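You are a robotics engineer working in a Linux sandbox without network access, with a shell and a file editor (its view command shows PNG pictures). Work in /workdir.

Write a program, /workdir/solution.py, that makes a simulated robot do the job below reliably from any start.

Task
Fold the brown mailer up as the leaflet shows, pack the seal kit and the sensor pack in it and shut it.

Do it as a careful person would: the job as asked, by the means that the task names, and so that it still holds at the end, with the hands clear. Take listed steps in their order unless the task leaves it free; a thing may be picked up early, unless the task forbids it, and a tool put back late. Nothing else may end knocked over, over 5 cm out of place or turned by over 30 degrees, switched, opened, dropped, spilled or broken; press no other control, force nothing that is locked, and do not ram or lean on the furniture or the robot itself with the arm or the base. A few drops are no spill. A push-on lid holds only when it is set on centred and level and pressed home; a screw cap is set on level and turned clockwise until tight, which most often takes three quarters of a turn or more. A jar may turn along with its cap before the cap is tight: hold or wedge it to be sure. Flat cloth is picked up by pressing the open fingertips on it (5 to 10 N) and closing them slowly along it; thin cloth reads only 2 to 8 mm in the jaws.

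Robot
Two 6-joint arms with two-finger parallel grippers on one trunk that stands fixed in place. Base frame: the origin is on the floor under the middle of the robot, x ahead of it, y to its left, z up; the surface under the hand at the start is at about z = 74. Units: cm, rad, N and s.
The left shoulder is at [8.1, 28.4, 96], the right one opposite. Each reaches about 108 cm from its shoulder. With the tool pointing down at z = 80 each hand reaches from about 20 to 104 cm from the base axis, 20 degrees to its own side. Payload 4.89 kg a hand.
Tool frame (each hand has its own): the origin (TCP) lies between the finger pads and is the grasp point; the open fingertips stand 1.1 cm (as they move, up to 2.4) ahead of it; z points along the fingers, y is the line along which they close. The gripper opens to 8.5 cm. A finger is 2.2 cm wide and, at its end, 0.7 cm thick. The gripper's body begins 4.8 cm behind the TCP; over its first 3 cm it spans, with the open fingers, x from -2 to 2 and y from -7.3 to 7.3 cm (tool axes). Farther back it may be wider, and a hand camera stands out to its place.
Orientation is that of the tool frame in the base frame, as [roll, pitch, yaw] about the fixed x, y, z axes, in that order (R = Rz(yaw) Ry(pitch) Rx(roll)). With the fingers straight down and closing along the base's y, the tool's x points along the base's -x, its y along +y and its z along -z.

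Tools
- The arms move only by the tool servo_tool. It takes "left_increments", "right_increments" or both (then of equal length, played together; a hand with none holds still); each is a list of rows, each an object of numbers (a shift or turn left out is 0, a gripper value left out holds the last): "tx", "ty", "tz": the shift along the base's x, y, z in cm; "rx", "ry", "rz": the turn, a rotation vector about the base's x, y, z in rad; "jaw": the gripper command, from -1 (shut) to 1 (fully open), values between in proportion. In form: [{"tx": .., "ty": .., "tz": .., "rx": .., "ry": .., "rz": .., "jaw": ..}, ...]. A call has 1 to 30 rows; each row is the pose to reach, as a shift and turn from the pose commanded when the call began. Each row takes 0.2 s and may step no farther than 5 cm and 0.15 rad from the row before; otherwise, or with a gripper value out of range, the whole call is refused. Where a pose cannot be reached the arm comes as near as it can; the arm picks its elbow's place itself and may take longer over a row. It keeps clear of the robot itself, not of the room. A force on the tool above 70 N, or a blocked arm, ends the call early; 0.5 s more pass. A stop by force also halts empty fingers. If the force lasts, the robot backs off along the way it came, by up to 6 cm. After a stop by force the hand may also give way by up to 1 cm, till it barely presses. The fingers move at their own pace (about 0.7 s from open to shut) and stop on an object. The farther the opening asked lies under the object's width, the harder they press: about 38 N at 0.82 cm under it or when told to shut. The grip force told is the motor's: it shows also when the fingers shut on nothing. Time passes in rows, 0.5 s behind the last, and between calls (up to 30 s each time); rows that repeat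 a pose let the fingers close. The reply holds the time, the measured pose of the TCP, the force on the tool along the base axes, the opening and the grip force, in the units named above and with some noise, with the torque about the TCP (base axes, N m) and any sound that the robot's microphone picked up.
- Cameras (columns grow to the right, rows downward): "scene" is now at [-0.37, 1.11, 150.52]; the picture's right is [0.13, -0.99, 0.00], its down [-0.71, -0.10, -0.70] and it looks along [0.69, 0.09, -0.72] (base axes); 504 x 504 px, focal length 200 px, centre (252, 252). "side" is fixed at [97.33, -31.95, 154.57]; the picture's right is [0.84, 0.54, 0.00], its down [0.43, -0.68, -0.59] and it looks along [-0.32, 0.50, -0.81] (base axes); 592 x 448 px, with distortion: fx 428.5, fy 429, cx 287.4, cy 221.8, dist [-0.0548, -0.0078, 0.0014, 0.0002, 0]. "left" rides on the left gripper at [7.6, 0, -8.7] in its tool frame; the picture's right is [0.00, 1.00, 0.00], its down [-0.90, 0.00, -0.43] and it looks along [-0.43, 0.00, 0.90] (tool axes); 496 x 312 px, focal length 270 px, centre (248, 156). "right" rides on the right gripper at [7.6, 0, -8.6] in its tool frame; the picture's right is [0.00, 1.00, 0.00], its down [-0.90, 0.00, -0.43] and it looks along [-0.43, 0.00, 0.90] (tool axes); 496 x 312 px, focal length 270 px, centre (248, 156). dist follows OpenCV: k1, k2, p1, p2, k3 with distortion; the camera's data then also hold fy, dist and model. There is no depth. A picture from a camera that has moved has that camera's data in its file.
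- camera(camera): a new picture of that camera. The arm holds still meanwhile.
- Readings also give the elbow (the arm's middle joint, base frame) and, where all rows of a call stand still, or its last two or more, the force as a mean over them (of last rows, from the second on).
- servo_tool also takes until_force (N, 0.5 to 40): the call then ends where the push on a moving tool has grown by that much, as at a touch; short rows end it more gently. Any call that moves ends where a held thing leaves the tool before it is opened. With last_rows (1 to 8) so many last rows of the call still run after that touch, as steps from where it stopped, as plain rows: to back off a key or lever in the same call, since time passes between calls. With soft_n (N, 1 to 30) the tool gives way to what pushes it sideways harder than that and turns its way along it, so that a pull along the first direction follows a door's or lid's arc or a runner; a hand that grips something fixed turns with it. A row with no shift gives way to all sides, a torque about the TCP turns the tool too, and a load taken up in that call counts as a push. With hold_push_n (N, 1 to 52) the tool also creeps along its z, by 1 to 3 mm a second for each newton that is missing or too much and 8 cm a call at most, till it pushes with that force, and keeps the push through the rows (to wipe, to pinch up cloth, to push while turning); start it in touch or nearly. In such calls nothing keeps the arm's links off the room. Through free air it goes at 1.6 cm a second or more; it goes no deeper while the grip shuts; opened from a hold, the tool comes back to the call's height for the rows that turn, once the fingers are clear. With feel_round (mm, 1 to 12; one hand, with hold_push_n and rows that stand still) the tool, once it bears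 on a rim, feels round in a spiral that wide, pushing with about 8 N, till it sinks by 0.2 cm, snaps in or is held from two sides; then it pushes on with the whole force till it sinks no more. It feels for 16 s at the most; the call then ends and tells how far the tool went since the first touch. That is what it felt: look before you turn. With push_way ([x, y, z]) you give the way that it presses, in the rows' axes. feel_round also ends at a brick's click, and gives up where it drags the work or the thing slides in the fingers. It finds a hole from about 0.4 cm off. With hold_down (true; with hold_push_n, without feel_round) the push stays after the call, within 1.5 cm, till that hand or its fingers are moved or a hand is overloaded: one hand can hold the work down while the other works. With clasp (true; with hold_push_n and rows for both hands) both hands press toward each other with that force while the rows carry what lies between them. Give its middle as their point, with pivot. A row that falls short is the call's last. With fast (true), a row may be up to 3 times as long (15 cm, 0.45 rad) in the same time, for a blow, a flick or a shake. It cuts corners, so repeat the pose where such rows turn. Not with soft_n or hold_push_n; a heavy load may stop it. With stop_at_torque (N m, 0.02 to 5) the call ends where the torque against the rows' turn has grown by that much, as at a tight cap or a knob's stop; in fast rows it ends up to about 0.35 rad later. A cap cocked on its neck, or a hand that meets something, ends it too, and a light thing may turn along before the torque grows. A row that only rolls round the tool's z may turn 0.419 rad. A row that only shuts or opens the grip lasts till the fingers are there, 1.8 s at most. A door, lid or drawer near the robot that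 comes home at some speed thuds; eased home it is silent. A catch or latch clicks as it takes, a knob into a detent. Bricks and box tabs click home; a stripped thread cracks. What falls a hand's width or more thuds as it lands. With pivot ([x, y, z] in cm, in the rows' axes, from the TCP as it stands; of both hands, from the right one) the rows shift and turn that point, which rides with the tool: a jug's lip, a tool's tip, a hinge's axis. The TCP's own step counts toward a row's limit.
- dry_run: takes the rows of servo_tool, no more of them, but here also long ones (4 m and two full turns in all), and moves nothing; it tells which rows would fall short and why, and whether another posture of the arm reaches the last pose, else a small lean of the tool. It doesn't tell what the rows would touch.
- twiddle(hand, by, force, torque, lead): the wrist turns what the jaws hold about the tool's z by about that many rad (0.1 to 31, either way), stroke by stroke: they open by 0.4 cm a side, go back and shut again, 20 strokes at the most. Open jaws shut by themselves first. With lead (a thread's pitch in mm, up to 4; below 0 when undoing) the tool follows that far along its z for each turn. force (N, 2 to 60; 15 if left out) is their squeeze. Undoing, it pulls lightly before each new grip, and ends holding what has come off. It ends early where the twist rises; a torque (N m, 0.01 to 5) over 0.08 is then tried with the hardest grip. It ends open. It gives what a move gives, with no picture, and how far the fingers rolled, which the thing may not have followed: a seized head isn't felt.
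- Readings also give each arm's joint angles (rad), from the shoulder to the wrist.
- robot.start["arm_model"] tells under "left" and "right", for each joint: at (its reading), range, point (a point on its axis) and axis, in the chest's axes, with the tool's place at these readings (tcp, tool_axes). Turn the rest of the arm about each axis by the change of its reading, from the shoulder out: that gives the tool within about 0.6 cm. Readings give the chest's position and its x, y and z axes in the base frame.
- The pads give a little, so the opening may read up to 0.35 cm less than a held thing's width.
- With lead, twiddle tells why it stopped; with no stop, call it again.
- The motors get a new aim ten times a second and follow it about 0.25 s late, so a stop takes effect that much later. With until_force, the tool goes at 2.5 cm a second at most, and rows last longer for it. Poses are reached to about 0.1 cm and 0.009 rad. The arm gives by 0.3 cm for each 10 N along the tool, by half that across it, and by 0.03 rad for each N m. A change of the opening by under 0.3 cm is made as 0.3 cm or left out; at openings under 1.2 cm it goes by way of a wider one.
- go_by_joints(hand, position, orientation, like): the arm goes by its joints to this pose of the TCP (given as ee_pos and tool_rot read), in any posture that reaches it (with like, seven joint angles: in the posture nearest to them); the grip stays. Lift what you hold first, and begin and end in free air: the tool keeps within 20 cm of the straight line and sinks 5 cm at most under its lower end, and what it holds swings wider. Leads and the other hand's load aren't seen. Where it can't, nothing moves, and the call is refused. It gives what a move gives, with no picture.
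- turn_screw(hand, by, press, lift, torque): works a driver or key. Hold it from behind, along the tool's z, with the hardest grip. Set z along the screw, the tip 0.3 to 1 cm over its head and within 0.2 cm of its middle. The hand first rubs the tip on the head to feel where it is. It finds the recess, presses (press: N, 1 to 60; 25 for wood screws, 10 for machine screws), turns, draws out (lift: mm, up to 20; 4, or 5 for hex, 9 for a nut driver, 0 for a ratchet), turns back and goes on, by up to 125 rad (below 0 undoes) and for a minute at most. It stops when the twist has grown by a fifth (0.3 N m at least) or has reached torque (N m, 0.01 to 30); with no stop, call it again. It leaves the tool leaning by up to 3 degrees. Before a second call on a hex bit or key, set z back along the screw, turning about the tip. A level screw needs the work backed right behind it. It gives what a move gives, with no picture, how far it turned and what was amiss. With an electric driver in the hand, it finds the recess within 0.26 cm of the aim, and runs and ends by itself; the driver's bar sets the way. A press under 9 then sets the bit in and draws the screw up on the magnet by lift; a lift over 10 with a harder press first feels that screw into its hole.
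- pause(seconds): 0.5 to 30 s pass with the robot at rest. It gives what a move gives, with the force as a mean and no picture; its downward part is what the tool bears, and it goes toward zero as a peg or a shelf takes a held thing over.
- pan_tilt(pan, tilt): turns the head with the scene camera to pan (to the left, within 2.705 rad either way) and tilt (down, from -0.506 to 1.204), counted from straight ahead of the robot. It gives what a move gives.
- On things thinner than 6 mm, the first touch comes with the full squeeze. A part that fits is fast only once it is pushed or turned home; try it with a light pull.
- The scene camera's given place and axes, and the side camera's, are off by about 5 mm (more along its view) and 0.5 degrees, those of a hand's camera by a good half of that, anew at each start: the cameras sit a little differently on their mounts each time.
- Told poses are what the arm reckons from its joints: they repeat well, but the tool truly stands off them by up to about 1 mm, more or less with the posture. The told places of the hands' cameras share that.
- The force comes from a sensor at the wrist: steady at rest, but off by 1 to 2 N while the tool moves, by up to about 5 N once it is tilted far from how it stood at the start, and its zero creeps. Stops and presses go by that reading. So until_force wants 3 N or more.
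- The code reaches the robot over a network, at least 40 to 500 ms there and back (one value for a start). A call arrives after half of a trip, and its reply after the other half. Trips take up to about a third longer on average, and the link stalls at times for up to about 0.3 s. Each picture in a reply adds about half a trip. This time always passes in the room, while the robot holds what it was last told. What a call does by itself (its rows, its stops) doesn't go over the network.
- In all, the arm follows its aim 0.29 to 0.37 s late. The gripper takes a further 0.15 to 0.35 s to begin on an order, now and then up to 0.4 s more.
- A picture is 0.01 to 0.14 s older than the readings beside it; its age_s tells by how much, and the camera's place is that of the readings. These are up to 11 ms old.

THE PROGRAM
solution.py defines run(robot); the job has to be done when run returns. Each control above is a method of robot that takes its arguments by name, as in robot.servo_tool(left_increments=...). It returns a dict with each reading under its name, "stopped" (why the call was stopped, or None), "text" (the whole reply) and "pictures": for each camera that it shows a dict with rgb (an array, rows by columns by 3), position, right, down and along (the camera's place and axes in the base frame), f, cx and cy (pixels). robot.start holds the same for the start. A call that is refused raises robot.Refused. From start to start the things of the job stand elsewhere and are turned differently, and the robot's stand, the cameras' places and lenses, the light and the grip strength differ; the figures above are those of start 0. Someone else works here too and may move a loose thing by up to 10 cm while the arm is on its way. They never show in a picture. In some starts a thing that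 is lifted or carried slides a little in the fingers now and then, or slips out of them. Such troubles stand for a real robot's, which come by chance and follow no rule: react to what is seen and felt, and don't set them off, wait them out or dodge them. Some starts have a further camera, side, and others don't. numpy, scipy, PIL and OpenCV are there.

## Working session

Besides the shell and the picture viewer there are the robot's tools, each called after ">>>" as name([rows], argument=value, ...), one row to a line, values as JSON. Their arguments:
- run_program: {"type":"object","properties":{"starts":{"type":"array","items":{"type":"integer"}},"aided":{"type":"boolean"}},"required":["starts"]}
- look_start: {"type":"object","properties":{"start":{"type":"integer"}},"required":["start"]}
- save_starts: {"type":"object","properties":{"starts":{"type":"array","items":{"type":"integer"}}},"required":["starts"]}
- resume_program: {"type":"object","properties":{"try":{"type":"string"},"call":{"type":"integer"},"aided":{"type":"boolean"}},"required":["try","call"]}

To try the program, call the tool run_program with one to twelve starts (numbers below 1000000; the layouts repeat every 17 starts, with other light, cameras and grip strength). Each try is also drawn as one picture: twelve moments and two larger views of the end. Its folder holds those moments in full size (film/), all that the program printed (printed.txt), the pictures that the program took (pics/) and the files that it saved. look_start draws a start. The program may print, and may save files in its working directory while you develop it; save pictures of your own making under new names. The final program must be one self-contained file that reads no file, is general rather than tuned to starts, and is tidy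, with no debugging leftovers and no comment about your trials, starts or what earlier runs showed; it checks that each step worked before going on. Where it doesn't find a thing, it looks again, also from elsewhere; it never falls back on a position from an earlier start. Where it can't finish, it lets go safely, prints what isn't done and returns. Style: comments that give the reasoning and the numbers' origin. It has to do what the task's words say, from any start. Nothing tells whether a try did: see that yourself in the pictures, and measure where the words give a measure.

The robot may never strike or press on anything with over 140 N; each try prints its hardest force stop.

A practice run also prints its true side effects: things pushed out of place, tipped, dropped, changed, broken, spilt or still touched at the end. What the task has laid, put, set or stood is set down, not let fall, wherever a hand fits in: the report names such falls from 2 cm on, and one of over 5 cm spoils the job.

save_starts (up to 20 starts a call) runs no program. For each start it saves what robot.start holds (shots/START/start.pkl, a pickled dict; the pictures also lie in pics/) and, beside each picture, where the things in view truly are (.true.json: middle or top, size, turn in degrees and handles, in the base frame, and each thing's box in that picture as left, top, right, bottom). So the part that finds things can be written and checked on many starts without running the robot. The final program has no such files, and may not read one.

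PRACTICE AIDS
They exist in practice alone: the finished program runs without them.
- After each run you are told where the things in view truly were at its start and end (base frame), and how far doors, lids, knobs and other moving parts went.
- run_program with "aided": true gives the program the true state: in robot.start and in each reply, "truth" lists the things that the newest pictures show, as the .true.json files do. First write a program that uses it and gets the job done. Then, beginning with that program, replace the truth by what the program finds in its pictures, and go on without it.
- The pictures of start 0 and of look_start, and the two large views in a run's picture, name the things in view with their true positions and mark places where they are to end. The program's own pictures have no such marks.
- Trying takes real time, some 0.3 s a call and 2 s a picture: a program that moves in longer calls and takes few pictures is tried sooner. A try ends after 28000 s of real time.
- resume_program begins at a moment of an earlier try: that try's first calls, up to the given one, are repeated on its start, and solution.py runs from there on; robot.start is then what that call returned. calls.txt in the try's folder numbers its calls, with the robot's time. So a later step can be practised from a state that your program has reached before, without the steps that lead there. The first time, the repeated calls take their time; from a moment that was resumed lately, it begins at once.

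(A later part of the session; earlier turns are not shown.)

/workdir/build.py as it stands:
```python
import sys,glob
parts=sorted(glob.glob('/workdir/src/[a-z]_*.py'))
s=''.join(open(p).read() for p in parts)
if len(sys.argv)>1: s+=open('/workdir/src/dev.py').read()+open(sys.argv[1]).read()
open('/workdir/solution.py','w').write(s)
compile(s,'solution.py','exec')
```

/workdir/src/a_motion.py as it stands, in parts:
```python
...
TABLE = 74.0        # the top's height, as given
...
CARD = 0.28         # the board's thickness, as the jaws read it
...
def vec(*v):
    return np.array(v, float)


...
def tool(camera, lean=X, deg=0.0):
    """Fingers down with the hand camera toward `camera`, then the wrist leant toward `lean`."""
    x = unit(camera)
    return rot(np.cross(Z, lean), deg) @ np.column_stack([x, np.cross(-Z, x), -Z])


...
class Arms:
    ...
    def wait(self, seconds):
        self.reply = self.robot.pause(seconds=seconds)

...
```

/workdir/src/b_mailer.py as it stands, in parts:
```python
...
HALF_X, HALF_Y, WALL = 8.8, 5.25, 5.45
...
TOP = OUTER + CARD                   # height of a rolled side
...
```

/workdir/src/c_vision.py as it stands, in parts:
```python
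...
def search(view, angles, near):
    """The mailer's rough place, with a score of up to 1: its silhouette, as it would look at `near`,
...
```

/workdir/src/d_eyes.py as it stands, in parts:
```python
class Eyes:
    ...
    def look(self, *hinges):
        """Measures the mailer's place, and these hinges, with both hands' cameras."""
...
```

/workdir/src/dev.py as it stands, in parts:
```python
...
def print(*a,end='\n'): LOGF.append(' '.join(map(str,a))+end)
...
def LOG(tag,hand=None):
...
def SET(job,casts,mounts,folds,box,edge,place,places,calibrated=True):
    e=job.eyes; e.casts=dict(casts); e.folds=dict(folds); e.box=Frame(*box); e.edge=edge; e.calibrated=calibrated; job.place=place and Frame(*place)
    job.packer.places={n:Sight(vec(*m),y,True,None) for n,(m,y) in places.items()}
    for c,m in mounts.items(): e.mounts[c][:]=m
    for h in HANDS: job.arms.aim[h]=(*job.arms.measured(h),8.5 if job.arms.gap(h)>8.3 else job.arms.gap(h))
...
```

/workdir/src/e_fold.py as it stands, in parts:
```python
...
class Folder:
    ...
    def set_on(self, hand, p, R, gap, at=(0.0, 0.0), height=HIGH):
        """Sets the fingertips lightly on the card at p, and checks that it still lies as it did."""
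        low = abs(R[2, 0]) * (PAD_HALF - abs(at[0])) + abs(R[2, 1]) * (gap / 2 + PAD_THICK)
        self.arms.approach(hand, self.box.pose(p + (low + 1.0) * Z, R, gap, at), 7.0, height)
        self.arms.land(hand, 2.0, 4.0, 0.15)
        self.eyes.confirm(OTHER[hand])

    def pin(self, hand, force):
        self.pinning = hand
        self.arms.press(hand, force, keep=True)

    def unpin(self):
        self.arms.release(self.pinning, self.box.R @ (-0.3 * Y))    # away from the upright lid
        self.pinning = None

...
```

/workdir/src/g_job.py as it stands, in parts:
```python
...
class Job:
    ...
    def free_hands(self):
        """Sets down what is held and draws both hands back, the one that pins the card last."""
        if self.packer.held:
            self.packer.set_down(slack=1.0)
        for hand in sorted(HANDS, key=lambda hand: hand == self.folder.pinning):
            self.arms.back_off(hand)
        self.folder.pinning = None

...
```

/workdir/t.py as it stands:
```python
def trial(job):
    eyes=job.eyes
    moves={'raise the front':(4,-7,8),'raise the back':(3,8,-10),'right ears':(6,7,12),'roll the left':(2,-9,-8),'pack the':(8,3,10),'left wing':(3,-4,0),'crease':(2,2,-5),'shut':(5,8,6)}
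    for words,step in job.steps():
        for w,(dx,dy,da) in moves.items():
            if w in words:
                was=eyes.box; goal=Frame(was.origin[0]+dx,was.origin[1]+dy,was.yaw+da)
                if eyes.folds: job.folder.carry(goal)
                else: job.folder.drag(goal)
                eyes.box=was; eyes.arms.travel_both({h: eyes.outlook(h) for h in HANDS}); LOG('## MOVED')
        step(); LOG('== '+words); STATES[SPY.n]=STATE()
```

```bash
cd /workdir && python3 - <<'E'
d=eval(open('/workdir/runs/039_start107/states.txt').read())
st=d[441]
open('/workdir/t.py','w').write(f'''
def trial(job):
    SET(job,**{st!r})
    arms,eyes,f=job.arms,job.eyes,job.folder; hand='left'; out=-X
    eyes.confirm=lambda h:None
    for lean,at in ((27,0.3),(27,-0.1),(27,-0.45),(27,-0.7),(15,-0.1),(15,-0.45),(15,-0.7),(15,-0.9),(8,-0.7)):
        eyes.look(); print('##',lean,at)
        try:
            f.set_on(hand,(HALF_X + CARD / 2) * out + vec(0, -1.5, TOP), tool(out, out, lean), 4.0, (at, 0), TABLE + 14)
            f.pin(hand,30); arms.wait(15); LOG('held',hand); f.unpin()
        except Failed as e: print(e); job.free_hands()
''')
E
python3 build.py t.py
```

```text
(no output)
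```

>>> resume_program(try="039_start107", call=441, aided=true)

```text
start 107: the program ran to its end; ended at 1610 s after 99 calls; force stops 0; side effects: none; picture: runs/040_start107/film.png
truly, at the start (base frame, cm): brown mailer middle [83.6, 2.9, 74.1], turned 55.0 degrees; seal kit middle [67.7, 37.4, 74.8], turned -110.0 degrees; brown mailer inside top [83.3, 3.1, 74.3], turned 55.0 degrees; sensor pack middle [75.0, -28.9, 74.8], turned -80.0 degrees; brown mailer right lid wing middle [76.2, 20.0, 74.1], turned to 0.0 degrees (shut 90.0, open 0.0); brown mailer left inner wall middle [73.4, -11.6, 74.1], turned to 0.0 degrees (shut 90.0, open 0.0); brown mailer tuck flap middle [64.5, 16.3, 74.1], turned to -0.0 degrees (shut 90.0, open 0.0); brown mailer left wall top middle [75.1, -9.1, 74.1], turned to 0.0 degrees (shut 90.0, open 0.0); brown mailer left outer wall middle [76.9, -6.6, 74.1], turned to -0.0 degrees (shut 90.0, open 0.0); brown mailer lid middle [70.6, 12.0, 74.1], turned to -0.0 degrees (shut 90.0, open 0.0); brown mailer left front ear middle [83.8, -10.4, 74.1], turned to -0.0 degrees (shut 90.0, open 0.0); brown mailer right back ear middle [83.4, 16.2, 74.1], turned to 0.0 degrees (shut 90.0, open 0.0); brown mailer left back ear middle [70.9, -1.4, 74.1], turned to 0.0 degrees (shut 90.0, open 0.0); brown mailer back wall middle [77.0, 7.5, 74.1], turned to -0.0 degrees (shut 90.0, open 0.0); brown mailer left lid wing middle [65.0, 4.1, 74.1], turned to 0.0 degrees (shut 90.0, open 0.0); brown mailer right inner wall middle [93.8, 17.4, 74.1], turned to 0.0 degrees (shut 90.0, open 0.0)
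truly, at the end (base frame, cm): brown mailer middle [68.5, -3.4, 74.1], turned -86.0 degrees; seal kit middle [68.4, 1.0, 75.1], turned -175.0 degrees; brown mailer inside top [68.9, -3.3, 74.3], turned -86.0 degrees; sensor pack middle [69.0, -5.4, 75.1], turned 4.0 degrees; brown mailer left wall top middle [67.9, 5.2, 79.7], turned to 83.3 degrees (shut 90.0, open 0.0); brown mailer left lid wing middle [71.4, 4.3, 84.9], turned to 98.6 degrees (shut 90.0, open 0.0); brown mailer left outer wall middle [67.9, 5.5, 76.9], turned to 89.5 degrees (shut 90.0, open 0.0); brown mailer left inner wall middle [67.9, 4.8, 77.0], turned to 95.9 degrees (shut 90.0, open 0.0); brown mailer left front ear middle [64.9, 4.9, 76.8], turned to 89.4 degrees (shut 90.0, open 0.0); brown mailer left back ear middle [70.9, 5.3, 76.8], turned to 89.4 degrees (shut 90.0, open 0.0); brown mailer lid middle [73.9, -3.0, 84.7], turned to -1.2 degrees (shut 90.0, open 0.0); brown mailer front wall middle [63.2, -3.7, 76.9], turned to 89.6 degrees (shut 90.0, open 0.0); brown mailer tuck flap middle [74.1, -3.0, 92.2], turned to 1.2 degrees (shut 90.0, open 0.0); brown mailer back wall middle [73.7, -3.0, 76.9], turned to 89.5 degrees (shut 90.0, open 0.0); brown mailer right lid wing middle [72.4, -10.6, 84.9], turned to 95.8 degrees (shut 90.0, open 0.0); brown mailer right wall top middle [69.1, -11.9, 79.7], turned to 83.8 degrees (shut 90.0, open 0.0)
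truly, parts that move: brown mailer right lid wing turns from 90 (shut) to 0 (open) degrees: 0 at the start, -2.4 to 162.3 on the way, 95.8 at the end; brown mailer left inner wall turns from 90 (shut) to 0 (open) degrees: 0 at the start, 0 to 108.9 on the way, 95.9 at the end; brown mailer tuck flap turns from 90 (shut) to 0 (open) degrees: -0 at the start, -0 to 3.3 on the way, 1.2 at the end; brown mailer left wall top turns from 90 (shut) to 0 (open) degrees: 0 at the start, -0.7 to 98.2 on the way, 83.3 at the end; brown mailer left outer wall turns from 90 (shut) to 0 (open) degrees: -0 at the start, -0.1 to 90.6 on the way, 89.5 at the end; brown mailer lid turns from 90 (shut) to 0 (open) degrees: -0 at the start, -2.9 to 9.3 on the way, -1.2 at the end; brown mailer left front ear turns from 90 (shut) to 0 (open) degrees: -0 at the start, -17.9 to 150.8 on the way, 89.4 at the end; brown mailer right back ear turns from 90 (shut) to 0 (open) degrees: 0 at the start, -16.4 to 149.4 on the way, 89.4 at the end
98 . unpin/release l[-9.53 -1.77  8.66] F[ 0.5 -0.3 -0.9] g3.88/0 M[ 0.1 -0.1] 0 F90 B90 lG99 rG96 lfe89 lbe89 lO90 lW83 lI96 rfe89 rO90 rW84 rI95
```

```bash
cd /workdir && grep -E '##|land|press|held|found|way' runs/040_start107/log.txt | sed 's/ lG.*//' | cut -c1-120
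```

```text
## 27 0.3
6 . set_on/land! l[-8.71 -1.48  5.91] F[ 1.2  0.5 -1.3] g4.05/0 M[-0. -0.] 0 F90 B89 Lid-2
7 . pin/press l[-8.71 -1.37  5.75] F[-0.6 -3.5 26.9] g4.08/5 M[ 0.1 -0. ] 0 F90 B89
8 held l[-8.7  -1.36  5.72] F[-0.4 -4.3 29.8] g4.20/7 M[ 0.1 -0. ] 0 F90 B89
## 27 -0.1
17 . set_on/land! l[-9.01 -1.5   5.77] F[ 1.1  0.7 -0.8] g4.00/0 M[-0.  -0.1] 0 F90 B89
18 . pin/press l[-9.   -1.35  5.58] F[-3.2 -2.6 30.2] g3.93/10 M[ 0.1 -0. ] 0 F90 B89
19 held l[-9.05 -1.33  5.52] F[-2.3 -1.3 30.1] g4.17/8 M[ 0.1 -0. ] 0 F90 B89
## 27 -0.45
28 . set_on/land! l[-9.32 -1.44  5.56] F[ 0.8  0.6 -1. ] g4.05/0 M[ 0.1 -0.1] -0 F90 B89
29 . pin/press l[-9.38 -1.27  5.36] F[ 0.2 -2.2 26.4] g3.96/6 M[ 0.1 -0.1] -0 F90 B89
30 held l[-9.37 -1.24  5.36] F[-1.  -2.6 29.1] g4.00/7 M[ 0.1 -0.1] -0 F90 B90
## 27 -0.7
39 . set_on/land! l[-9.56 -1.51  5.47] F[ 1.5  0.1 -1. ] g3.96/0 M[ 0.  -0.1] 0 F90 B90
40 . pin/press l[-9.48 -1.45  5.38] F[ 0.3 -4.  30.2] g4.17/6 M[ 0.  -0.1] 0 F90 B90
41 held l[-9.49 -1.43  5.38] F[ 0.7 -3.5 29.8] g4.17/7 M[ 0.  -0.1] 0 F90 B90
## 15 -0.1
50 . set_on/land! l[-9.04 -1.48  5.8 ] F[0.7 0.2 0.2] g4.05/0 M[-0.  -0.1] 0 F90 B90
51 . pin/press l[-8.98 -1.44  5.72] F[ 1.  -5.8 30.6] g4.11/9 M[-0.  -0.1] 0 F90 B90
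52 held l[-8.96 -1.38  5.72] F[ 1.  -4.5 30.3] g4.11/7 M[-0.  0.] 0 F90 B90
## 15 -0.45
61 . set_on/land! l[-9.44 -1.51  5.7 ] F[ 0.4 -0.2  0.4] g4.00/0 M[ 0. -0.] -0 F90 B90
62 . pin/press l[-9.33 -1.39  5.64] F[-2.  -6.2 30.4] g3.93/8 M[ 0. -0.] -0 F90 B90
63 held l[-9.32 -1.37  5.63] F[-1.8 -5.1 30. ] g3.88/8 M[ 0. -0.] -0 F90 B90
## 15 -0.7
72 . set_on/land! l[-9.6  -1.47  5.67] F[ 0.7  0.5 -0.2] g4.05/0 M[-0.  -0.1] -0 F90 B90
73 . pin/press l[-9.56 -1.4   5.48] F[ 1.2 -2.6 23.1] g5.41/9 M[-0.  -0.1] -0 F90 B90
74 held l[-9.52 -1.39  5.57] F[-1.6 -4.5 29.8] g3.93/7 M[ 0.1 -0.1] -0 F90 B90
## 15 -0.9
83 . set_on/land! l[-9.83 -1.41  5.59] F[ 1.   0.2 -0.3] g4.00/0 M[ 0.  -0.1] 0 F90 B90
84 . pin/press l[-9.69 -1.34  5.49] F[-0.3 -4.8 30.3] g4.11/7 M[ 0.  -0.1] 0 F90 B90
85 held l[-9.79 -1.33  5.38] F[-0.8 -4.  28. ] g4.08/6 M[ 0.  -0.1] 0 F90 B90
## 8 -0.7
94 . set_on/land! l[-9.63 -1.51  5.76] F[ 0.1 -0.6 -0.3] g4.00/0 M[-0. -0.] 0 F90 B90
95 . pin/press l[-9.51 -1.42  5.68] F[-0.7 -5.3 30.2] g4.11/8 M[-0. -0.] 0 F90 B90
96 held l[-9.51 -1.4   5.68] F[-0.7 -4.6 29.9] g4.11/8 M[-0. -0.] 0 F90 B90
```

```bash
cd /workdir && python3 - <<'E'
import re,glob
# how far does the pinning hand sink between landing and release, in good runs?
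for kind in range(1):
    out=[]
    for f in sorted(glob.glob('runs/03[289]_start*/log.txt')):
        z=None
        for l in open(f):
            m=re.search(r'\. (\S+) [lr]\[\s*(\S+)\s+(\S+)\s+(\S+?)\s*\]',l)
            if not m: continue
            if m[1]=='set_on/land!': z=float(m[4])
            if m[1]=='pin/press': zp=float(m[4])
            if m[1]=='unpin/release': out.append((round(z,0),round(z-zp,2),round(z-(float(m[4])-3),2)))
    for k in sorted(set(o[0] for o in out)): print(k,'press',max(o[1] for o in out if o[0]==k),'end',sorted(o[2] for o in out if o[0]==k)[-5:])
E
cat fake.py | head -70
```

```text
1.0 press 0.11 end [1.82, 1.84, 1.86, 1.87, 1.88]
5.0 press 0.08 end [0.05, 0.08, 0.09, 0.09]
6.0 press 0.25 end [0.22, 0.24, 0.28, 3.01, 3.04]
"""Runs the job against a robot that only integrates poses; reports reach and clearance.  LAYOUT:EDGE[:dx,dy,dyaw]"""
import sys
from sim import *
import sim, kin, geo
G=sim.__dict__
def mk(edge,b0,items,off=(0,0,0),extra=None):
    st=geo.start(0); pose={h:[np.array(st[h+'_ee_pos']),Rotation.from_euler('xyz',st[h+'_tool_rot']).as_matrix(),8.5] for h in HANDS}
    q={h:kin.ARM[h].q0.copy() for h in HANDS}; log={}; 
    class Rb:
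        start=st; t=0; n=0
        def reply(s,stop=None):
            r={'stopped':stop,'heard':'click'}
            for h,(p,R,g) in pose.items(): r.update({h+'_ee_pos':p,h+'_tool_rot':Rotation.from_matrix(R).as_euler('xyz'),h+'_finger_gap':g,h+'_contact_force':[0,0,0],h+'_gripper_force':20})
            return r
        def pause(s,seconds): s.t+=seconds; return s.reply()
        def servo_tool(s,left_increments=None,right_increments=None,**o):
            inc={'left':left_increments,'right':right_increments}; n=len(left_increments or right_increments); p0={h:list(pose[h]) for h in HANDS}; s.t+=.2*n+.8; s.n+=1
            f=sys._getframe(); names=[]
            while f: names.append(f.f_code.co_name); f=f.f_back
            tag='/'.join([x for x in names if x not in('servo_tool','move','move_both','stay','mk','<module>','travel_both','travel','act','repeat','fold','set_on')][:3][::-1])
            if 'land' in names:
                h='left' if left_increments else 'right'; pose[h][0]=pose[h][0]-(.6 if 'get_under' in names else 1.1)*Z; return s.reply('as much as was asked')
            for k in range(n):
                for h in HANDS:
                    if inc[h]:
                        r=inc[h][k]; pose[h]=[p0[h][0]+[r['tx'],r['ty'],r['tz']],Rotation.from_rotvec([r['rx'],r['ry'],r['rz']]).as_matrix()@p0[h][1],(r['jaw']+1)*4.25]
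                        q0=q[h]; q[h],e=kin.ARM[h].ik(pose[h][0],pose[h][1],q[h])
                        if e>.3: log.setdefault((tag,h+' reach'),[]).append(-e)
                        if np.abs(q0-q[h]).max()>.5: log.setdefault((tag,h+' jump'),[]).append(-np.abs(q0-q[h]).max())
                if k%2==0 or k==n-1:
                    c=kin.clear(q['left'],q['right'],pose['left'][2]/4.25-1,pose['right'][2]/4.25-1)
                    if c[0]<3.5: log.setdefault((tag,f'{c[1]}/{c[2]}'),[]).append(c[0])
                    if {'travel_both','put_in','push_aside','approach'}&set(names) and job.eyes.box:
                        for h in HANDS:
                            if inc[h] and pose[h][0][2]<101:
                                for w in check(pose[h],job.eyes.folds,job.eyes.box,.45).split('; '):
                                    if w: log.setdefault((tag,h+' '+w.rsplit(' ',1)[0]),[]).append(float(w.split()[-1]))
            return s.reply()
    rb=Rb(); job=Job(rb); E=job.eyes; state={'box':Frame(*b0)}
    class V(str):
        def camera(s): return np.zeros(3),None
    E.picture=V
    def fm(): E.withdraw(*HANDS); E.edge=edge; E.box=state['box']
    E.find_mailer=fm
    G['fit']=lambda v,b,a,*x,**k:(b,1.); G['gauge']=lambda v,b,a,h,e:e
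    dr=job.folder.drag
    def drag(g): dr(g); state['box']=g
    job.folder.drag=drag
    def fi(v,n,h):
        if job.packer.held: return Sight(job.arms.tip(v)+1.15*Z,0,True,1.)
        return Sight(vec(*items[n][:2],h),items[n][2],True,1.)
    G['find_item']=fi
    job.packer.holds=job.arms.squeezes=lambda *a:True
    sd=job.packer.set_down
    def set_down(*a): h,n=job.packer.held; items[n]=(*job.arms.tip(h)[:2],E.box.yaw+90 if a else 0); sd(*a)
    job.packer.set_down=set_down
    pa=job.packer.push_aside
    def push(n): pa(n); items[n]=(*E.box.world(vec(4*np.sign(E.box.local(vec(*items[n][:2],0))[0]),.4,0))[:2],items[n][2])
    job.packer.push_aside=push
    job.arms.force=lambda h:np.zeros(3) if sys._getframe(1).f_locals.get('free') is None else 20*E.box.R@sys._getframe(1).f_locals['out']
    for w,s in job.steps():
        s()
        if 'ready' in w or 'turn' in w: E.box=Frame(E.box.origin[0]+off[0],E.box.origin[1]+off[1],E.box.yaw+off[2])
        if extra: extra(job,w)
    print(round(rb.t),rb.n)
    for k,v in log.items(): print('  ',*k,round(min(v),2),len(v))
if __name__=='__main__':
    for a in sys.argv[1:]:
        a=a.split(':'); T=geo.truth(int(a[0])); g=lambda n:(*T[n]['centre'][:2],T[n]['yaw'])
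        mk(float(a[1]),g('brown mailer'),{n:g(n) for n in ITEMS},*([eval(a[2])] if a[2:] else []))
```

```bash
cd /workdir && ls && wc -l src/* && cat src/a_motion.py src/b_mailer.py
```

```text
build.py
dev_old.py
fake.py
g2.py
gauge.py
geo.py
gview.py
inhand.py
inhand2.py
inhand3.py
jumps.py
kin.py
kv.py
lg.sh
lib0.py
my
one.py
perturb.py
pics
rect.py
runs
shots
sim.py
smoke.py
solution.py
src
src_bak1
src_bak2
src_bak3
src_bak4
start0
state.py
stats.py
t.py
t_close_old.py
t_full.py
v1.py
v2.py
v3.py
  256 src/a_motion.py
   57 src/b_mailer.py
  275 src/c_vision.py
  111 src/d_eyes.py
  116 src/dev.py
  366 src/e_fold.py
  155 src/f_pack.py
  145 src/g_job.py
 1481 total
"""Folds the brown mailer, packs the seal kit and the sensor pack in it and shuts it.

The order is the leaflet's: front and back up, ears in, sides up and rolled in, (items in,) wings
and flap, lid. For each fold one hand pins the card to the top and the other bends the panel well
past its final angle, because a crease springs back. After each step both hand cameras fit a model
of the mailer to what they see, and a step that has not worked is done again from there.

Lengths are in cm, angles in degrees, forces in N.
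"""
from collections import namedtuple
from functools import partial

import cv2
import numpy as np
from scipy.spatial.transform import Rotation

HANDS = ("left", "right")
OTHER = {"left": "right", "right": "left"}
X, Y, Z = np.eye(3)
TABLE = 74.0        # the top's height, as given
HIGH = TABLE + 24   # a TCP at this height clears the upright lid and flap (20.7 cm)
CARD = 0.28         # the board's thickness, as the jaws read it
PAD_HALF = 1.1      # half a finger's width, as given
PAD_THICK = 0.7     # a finger's thickness at its end, as given


class Trouble(Exception):
    """The job cannot go on."""


class Failed(Trouble):
    """This attempt at a step went wrong; another may work."""


# ---------------------------------------------------------------- geometry and motion

def vec(*v):
    return np.array(v, float)


def unit(v):
    v = np.asarray(v, float)
    return v / np.linalg.norm(v)


def rot(axis, deg):
    return Rotation.from_rotvec(unit(axis) * np.radians(deg)).as_matrix()


def rotvec(R):
    return Rotation.from_matrix(R).as_rotvec()


def wrap(deg):
    return (deg + 180.0) % 360.0 - 180.0


def heading(deg):
    return vec(np.cos(np.radians(deg)), np.sin(np.radians(deg)), 0)


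def tool(camera, lean=X, deg=0.0):
    """Fingers down with the hand camera toward `camera`, then the wrist leant toward `lean`."""
    x = unit(camera)
    return rot(np.cross(Z, lean), deg) @ np.column_stack([x, np.cross(-Z, x), -Z])


def tip_ahead(gap):
    """How far the fingertips stand ahead of the TCP: they swing on links, between the given 1.1 and 2.4."""
    return float(np.interp(gap, [0, 2.1, 4.3, 6.4, 8.5], [2.4, 2.37, 2.15, 1.75, 1.1]))


def bulk(R, way, depth):
    """How far the last `depth` cm of the shut fingers stand out along `way` from their tip's middle.
    The sections (half width, thickness, distance from the tip) follow a finger's outline."""
    x, y, z = np.asarray(way, float) @ R
    sections = (PAD_HALF, PAD_THICK, 0.0), (1.3, 1.25, 0.6), (1.3, 1.25 + 0.43 * (depth - 0.6), depth)
    return max(abs(x) * a + abs(y) * b - z * c for a, b, c in sections)


def split_turn(R):
    """An orientation as a lean (rotation vector) after a spin from 'camera toward the robot'."""
    axis = np.cross(-Z, R[:, 2])
    lean = axis / max(np.linalg.norm(axis), 1e-9) * np.arccos(np.clip(-R[2, 2], -1, 1))
    x = Rotation.from_rotvec(-lean).apply(R[:, 0])
    return lean, np.degrees(np.arctan2(-x[1], -x[0]))


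def join_turn(lean, spin):
    return Rotation.from_rotvec(lean).as_matrix() @ tool(-heading(spin))


class Frame:
    """A frame lying on the top. It turns fingertip poses into poses: (TCP, tool axes, opening)."""

    def __init__(self, x=0.0, y=0.0, yaw=0.0):
        self.origin, self.yaw, self.R = vec(x, y, TABLE), yaw, rot(Z, yaw)

    def world(self, p):
        return self.origin + np.asarray(p, float) @ self.R.T

    def local(self, p):
        return (np.asarray(p, float) - self.origin) @ self.R

    def near(self, other, distance, deg):
        return np.linalg.norm(self.origin - other.origin) < distance and abs(wrap(self.yaw - other.yaw)) < deg

    def pose(self, p, R, gap=0.0, at=(0.0, 0.0)):
        """The pose that puts the point `at` (tool x, y) of the fingertips' end plane on p."""
        return self.world(p - R @ vec(*at, tip_ahead(gap))), self.R @ R, gap


def drawn_back(pose, distance):
    p, R, gap = pose
    return p - distance * R[:, 2], R, gap


class Arms:
    """Both arms, commanded by absolute poses."""

    def __init__(self, robot):
        self.robot = robot
        self.reply = robot.start
        self.aim = {h: (*self.measured(h), self.gap(h)) for h in HANDS}
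        self.clicks = 0

    def measured(self, hand):
        return (np.array(self.reply[hand + "_ee_pos"], float),
                Rotation.from_euler("xyz", self.reply[hand + "_tool_rot"]).as_matrix())

    def gap(self, hand):
        return float(np.clip(self.reply[hand + "_finger_gap"], 0, 8.5))

    def squeezes(self, hand):
        """Whether the jaws press on something at least as thick as half the card."""
        return self.reply[hand + "_gripper_force"] > 4 and self.gap(hand) > CARD / 2

    def force(self, hand):
        return np.array(self.reply.get(hand + "_mean force", self.reply[hand + "_contact_force"]), float)

    def tip(self, hand, at=(0.0, 0.0)):
        p, R = self.measured(hand)
        return p + R @ vec(*at, tip_ahead(self.gap(hand)))

    def rows(self, hand, poses, step, turn):
        """Poses joined by straight lines, in rows of at most `step` cm and `turn` rad."""
        p0, R0, _ = self.aim[hand]
        rows = []
        for p, R, gap in poses:
            w = rotvec(R @ R0.T)
            n = int(max(1, np.ceil(np.linalg.norm(p - p0) / step), np.ceil(np.linalg.norm(w) / turn)))
            rows += [(p0 + f * (p - p0), Rotation.from_rotvec(f * w).as_matrix() @ R0, gap)
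                     for f in np.arange(1, n + 1) / n]
            p0, R0 = p, R
        return rows

    def increments(self, hand, rows):
        p0, R0, _ = self.aim[hand]
        keys = ("tx", "ty", "tz", "rx", "ry", "rz", "jaw")
        return [dict(zip(keys, map(float, [*(p - p0), *rotvec(R @ R0.T), np.clip(gap / 4.25 - 1, -1, 1)])))
                for p, R, gap in rows]

    def move(self, hand, *poses, step=4.0, turn=0.12, **options):
        return self.move_both({hand: poses}, step, turn, **options)

    def move_both(self, paths, step=4.0, turn=0.12, **options):
        """Runs the paths as far as they are in reach. Tells whether until_force ended them."""
        todo = {h: self.rows(h, poses, step, turn) for h, poses in paths.items()}
        for _ in range(60):
            n = min(30, max(len(rows) for rows in todo.values()))
            now = {h: (rows + rows[-1:] * n)[:n] for h, rows in todo.items()}
            self.reply = self.robot.servo_tool(
                **{h + "_increments": self.increments(h, rows) for h, rows in now.items()}, **options)
            self.clicks += str(self.reply.get("heard", "")).count("click")
            why = self.reply["stopped"] or ""
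            short = any("out of reach" in key for key in self.reply)
            exact = not (why or short or "hold_push_n" in options)
            for h, rows in now.items():
                self.aim[h] = rows[-1] if exact else (*self.measured(h), rows[-1][2])
            if "held thing" in why:
                # Card that lay against both fingers counts as held, so its leaving ends a call.
                n = int(why.split("row ")[1].split()[0].strip(":,")) - 1
                todo = {h: self.rows(h, rows[n:] or rows[-1:], step, turn) for h, rows in todo.items()}
            elif "as much as was asked" in why:
                return True
            elif why:
                raise Failed(why.split(";")[0])
            elif short or all(len(rows) <= n for rows in todo.values()):
                return False
            else:
                todo = {h: rows[n:] or rows[-1:] for h, rows in todo.items()}
        raise Failed("a move did not come to its end")

    def shifted(self, hand, by, gap=None):
        p, R, now = self.aim[hand]
        return p + by, R, now if gap is None else gap

    def stay(self, hand, rows, gap=None, **options):
        self.move(hand, *[self.shifted(hand, 0, gap)] * rows, **options)

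    def wait(self, seconds):
        self.reply = self.robot.pause(seconds=seconds)

    def settle(self, hand):
        """In free air, takes the measured pose as the commanded one: a press leaves them apart."""
        self.stay(hand, 2)
        self.aim[hand] = *self.measured(hand), self.aim[hand][2]

    def route(self, hand, goal, height):
        """Up to `height`, across, and down. The spin never passes the last joint's end stop."""
        (p0, R0, gap0), (p1, R1, gap1) = self.aim[hand], goal
        a, b = vec(*p0[:2], max(p0[2], height)), vec(*p1[:2], max(p1[2], height))
        (lean0, spin0), (lean1, spin1) = split_turn(R0), split_turn(R1)
        n = int(1 + (abs(spin1 - spin0) + np.degrees(np.linalg.norm(lean1 - lean0))) // 20)
        across = [(a + f * (b - a), join_turn(lean0 + f * (lean1 - lean0), spin0 + f * (spin1 - spin0)), gap1)
                  for f in np.arange(1, n + 1) / n]
        return [(a, R0, gap0)] + across + [goal]

    def travel_both(self, goals, height=HIGH):
        self.move_both({h: self.route(h, goal, height) + [goal] * 2 for h, goal in goals.items()})

    def travel(self, hand, goal, height=HIGH):
        """Goes to a pose in free air, and makes sure of having reached it."""
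        self.travel_both({hand: goal}, height)
        if np.linalg.norm(self.measured(hand)[0] - goal[0]) > 0.2:
            self.settle(hand)
            self.move(hand, goal, goal)
        if np.linalg.norm(self.measured(hand)[0] - goal[0]) > 1.0:
            raise Failed(f"the {hand} hand could not get to its place")

    def approach(self, hand, goal, run_up, height=HIGH):
        """Goes to a pose near the mailer, the last `run_up` cm gently and the way the fingers point."""
        self.travel(hand, drawn_back(goal, run_up), height)
        if self.move(hand, goal, step=0.5, until_force=8):
            raise Failed(f"something is in the {hand} hand's way")

    def land(self, hand, depth, force, step):
        """Creeps down till it touches; until_force wants 3 N or more."""
        if not self.move(hand, self.shifted(hand, -depth * Z), step=step, until_force=force):
            raise Failed(f"the {hand} hand found nothing under it")

    def press(self, hand, force, keep=False):
        self.stay(hand, 5, hold_push_n=force, push_way=[0, 0, -1], hold_down=keep)

    def release(self, hand, drift=0.0):
        """Ends a press. The aim lies up to 1.5 cm deeper than the hand, so it rises by more."""
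        self.move(hand, self.shifted(hand, 3.0 * Z + drift), step=0.6)
        self.settle(hand)

    def back_off(self, hand):
        """Lets go of any card and draws the fingers out the way they point."""
        if self.squeezes(hand):
            self.stay(hand, 5, gap=self.gap(hand) + 2)
        if self.aim[hand][0][2] < HIGH:
            self.move(hand, drawn_back(self.aim[hand], 8), step=1.0)
        self.settle(hand)


# ---------------------------------------------------------------- the mailer

# The blank, in the mailer's frame: x along its length, y toward the lid, origin mid-base. The
# sizes were measured on it in hand camera pictures; hinges lie at half the board's thickness.
HALF_X, HALF_Y, WALL = 8.8, 5.25, 5.45
LID, FLAP, EAR = 10.2, 4.85, 4.85
EAR_X, WING_X = 8.5, 7.7            # hinges of the ears and of the lid's wings
OUTER, RIM, INNER = 5.5, 0.73, 5.22  # a rolled side: outer wall, wall top and inner wall
TOP = OUTER + CARD                   # height of a rolled side
SIDES = {"left": -1, "right": 1}     # once the box is turned, each side faces the hand of its name


def blank():
    """Panels as name: (parent, a point of the hinge, the way away from it, flat outline)."""
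    def mirrored(half):
        return half + [(-x, y) for x, y in half[::-1]]

    def strip(x0, x1, y):
        return [(x0, -y), (x1, -y), (x1, y), (x0, y)]
    top = HALF_Y + WALL
    notch = [(1.1 * np.cos(a), -top + 1.1 * np.sin(a)) for a in np.radians([0, 30, 60, 85])]
    panels = {
        "base": (None, (0, 0), X, strip(-HALF_X, HALF_X, HALF_Y)),
        "front": ("base", (0, -HALF_Y), -Y, mirrored([(EAR_X, -HALF_Y), (EAR_X, -top)] + notch)),
        "back": ("base", (0, HALF_Y), Y, mirrored([(EAR_X, HALF_Y), (EAR_X, top)])),
        "lid": ("back", (0, top), Y, mirrored([(WING_X, top), (WING_X, top + LID)])),
        "flap": ("lid", (0, top + LID), Y, mirrored([(7.2, 20.9), (7.2, 24.0), (6.7, 25.25), (5.5, 25.75)])),
    }
    rim, inner, end = HALF_X + OUTER, HALF_X + OUTER + RIM, HALF_X + OUTER + RIM + INNER
    ear = [(EAR_X, 5.6), (EAR_X + EAR, 5.6), (EAR_X + EAR, 8.95), (10.8, 10.4), (EAR_X, 10.5)]
    tabbed = [(inner, 4.9), (end, 4.6), (end, 3.6), (end + 0.3, 3.4), (end + 0.3, 2.0), (end, 1.8)]
    wing = [(WING_X, 11.0), (9.3, 11.5), (10, 12), (11, 13.2), (12.25, 15), (12.25, 18.5), (WING_X, 20.2)]
    for side, s in SIDES.items():
        for name, parent, hinge, outline in (
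                ("front ear", "front", EAR_X, [(x, -y) for x, y in ear]),
                ("back ear", "back", EAR_X, ear),
                ("wing", "lid", WING_X, wing),
                ("outer", "base", HALF_X, strip(HALF_X, rim, 5.4)),
                ("rim", side + " outer", rim, strip(rim, inner, 4.9)),
                ("inner", side + " rim", inner, tabbed + [(x, -y) for x, y in tabbed[::-1]])):
            panels[f"{side} {name}"] = (parent, (s * hinge, 0), s * X, [(s * x, y) for x, y in outline])
    return panels


PANELS = blank()


def fold(angles):
    """Each panel's (R, t), which takes its flat points to their place at these hinge angles."""
    placed = {}
    for name, (parent, hinge, out, _) in PANELS.items():
        R0, t0 = placed.get(parent, (np.eye(3), np.zeros(3)))
        pivot, R = vec(*hinge, CARD / 2), rot(np.cross(out, Z), angles.get(name, 0.0))
        placed[name] = R0 @ R, t0 + R0 @ (pivot - R @ pivot)
    return placed
```

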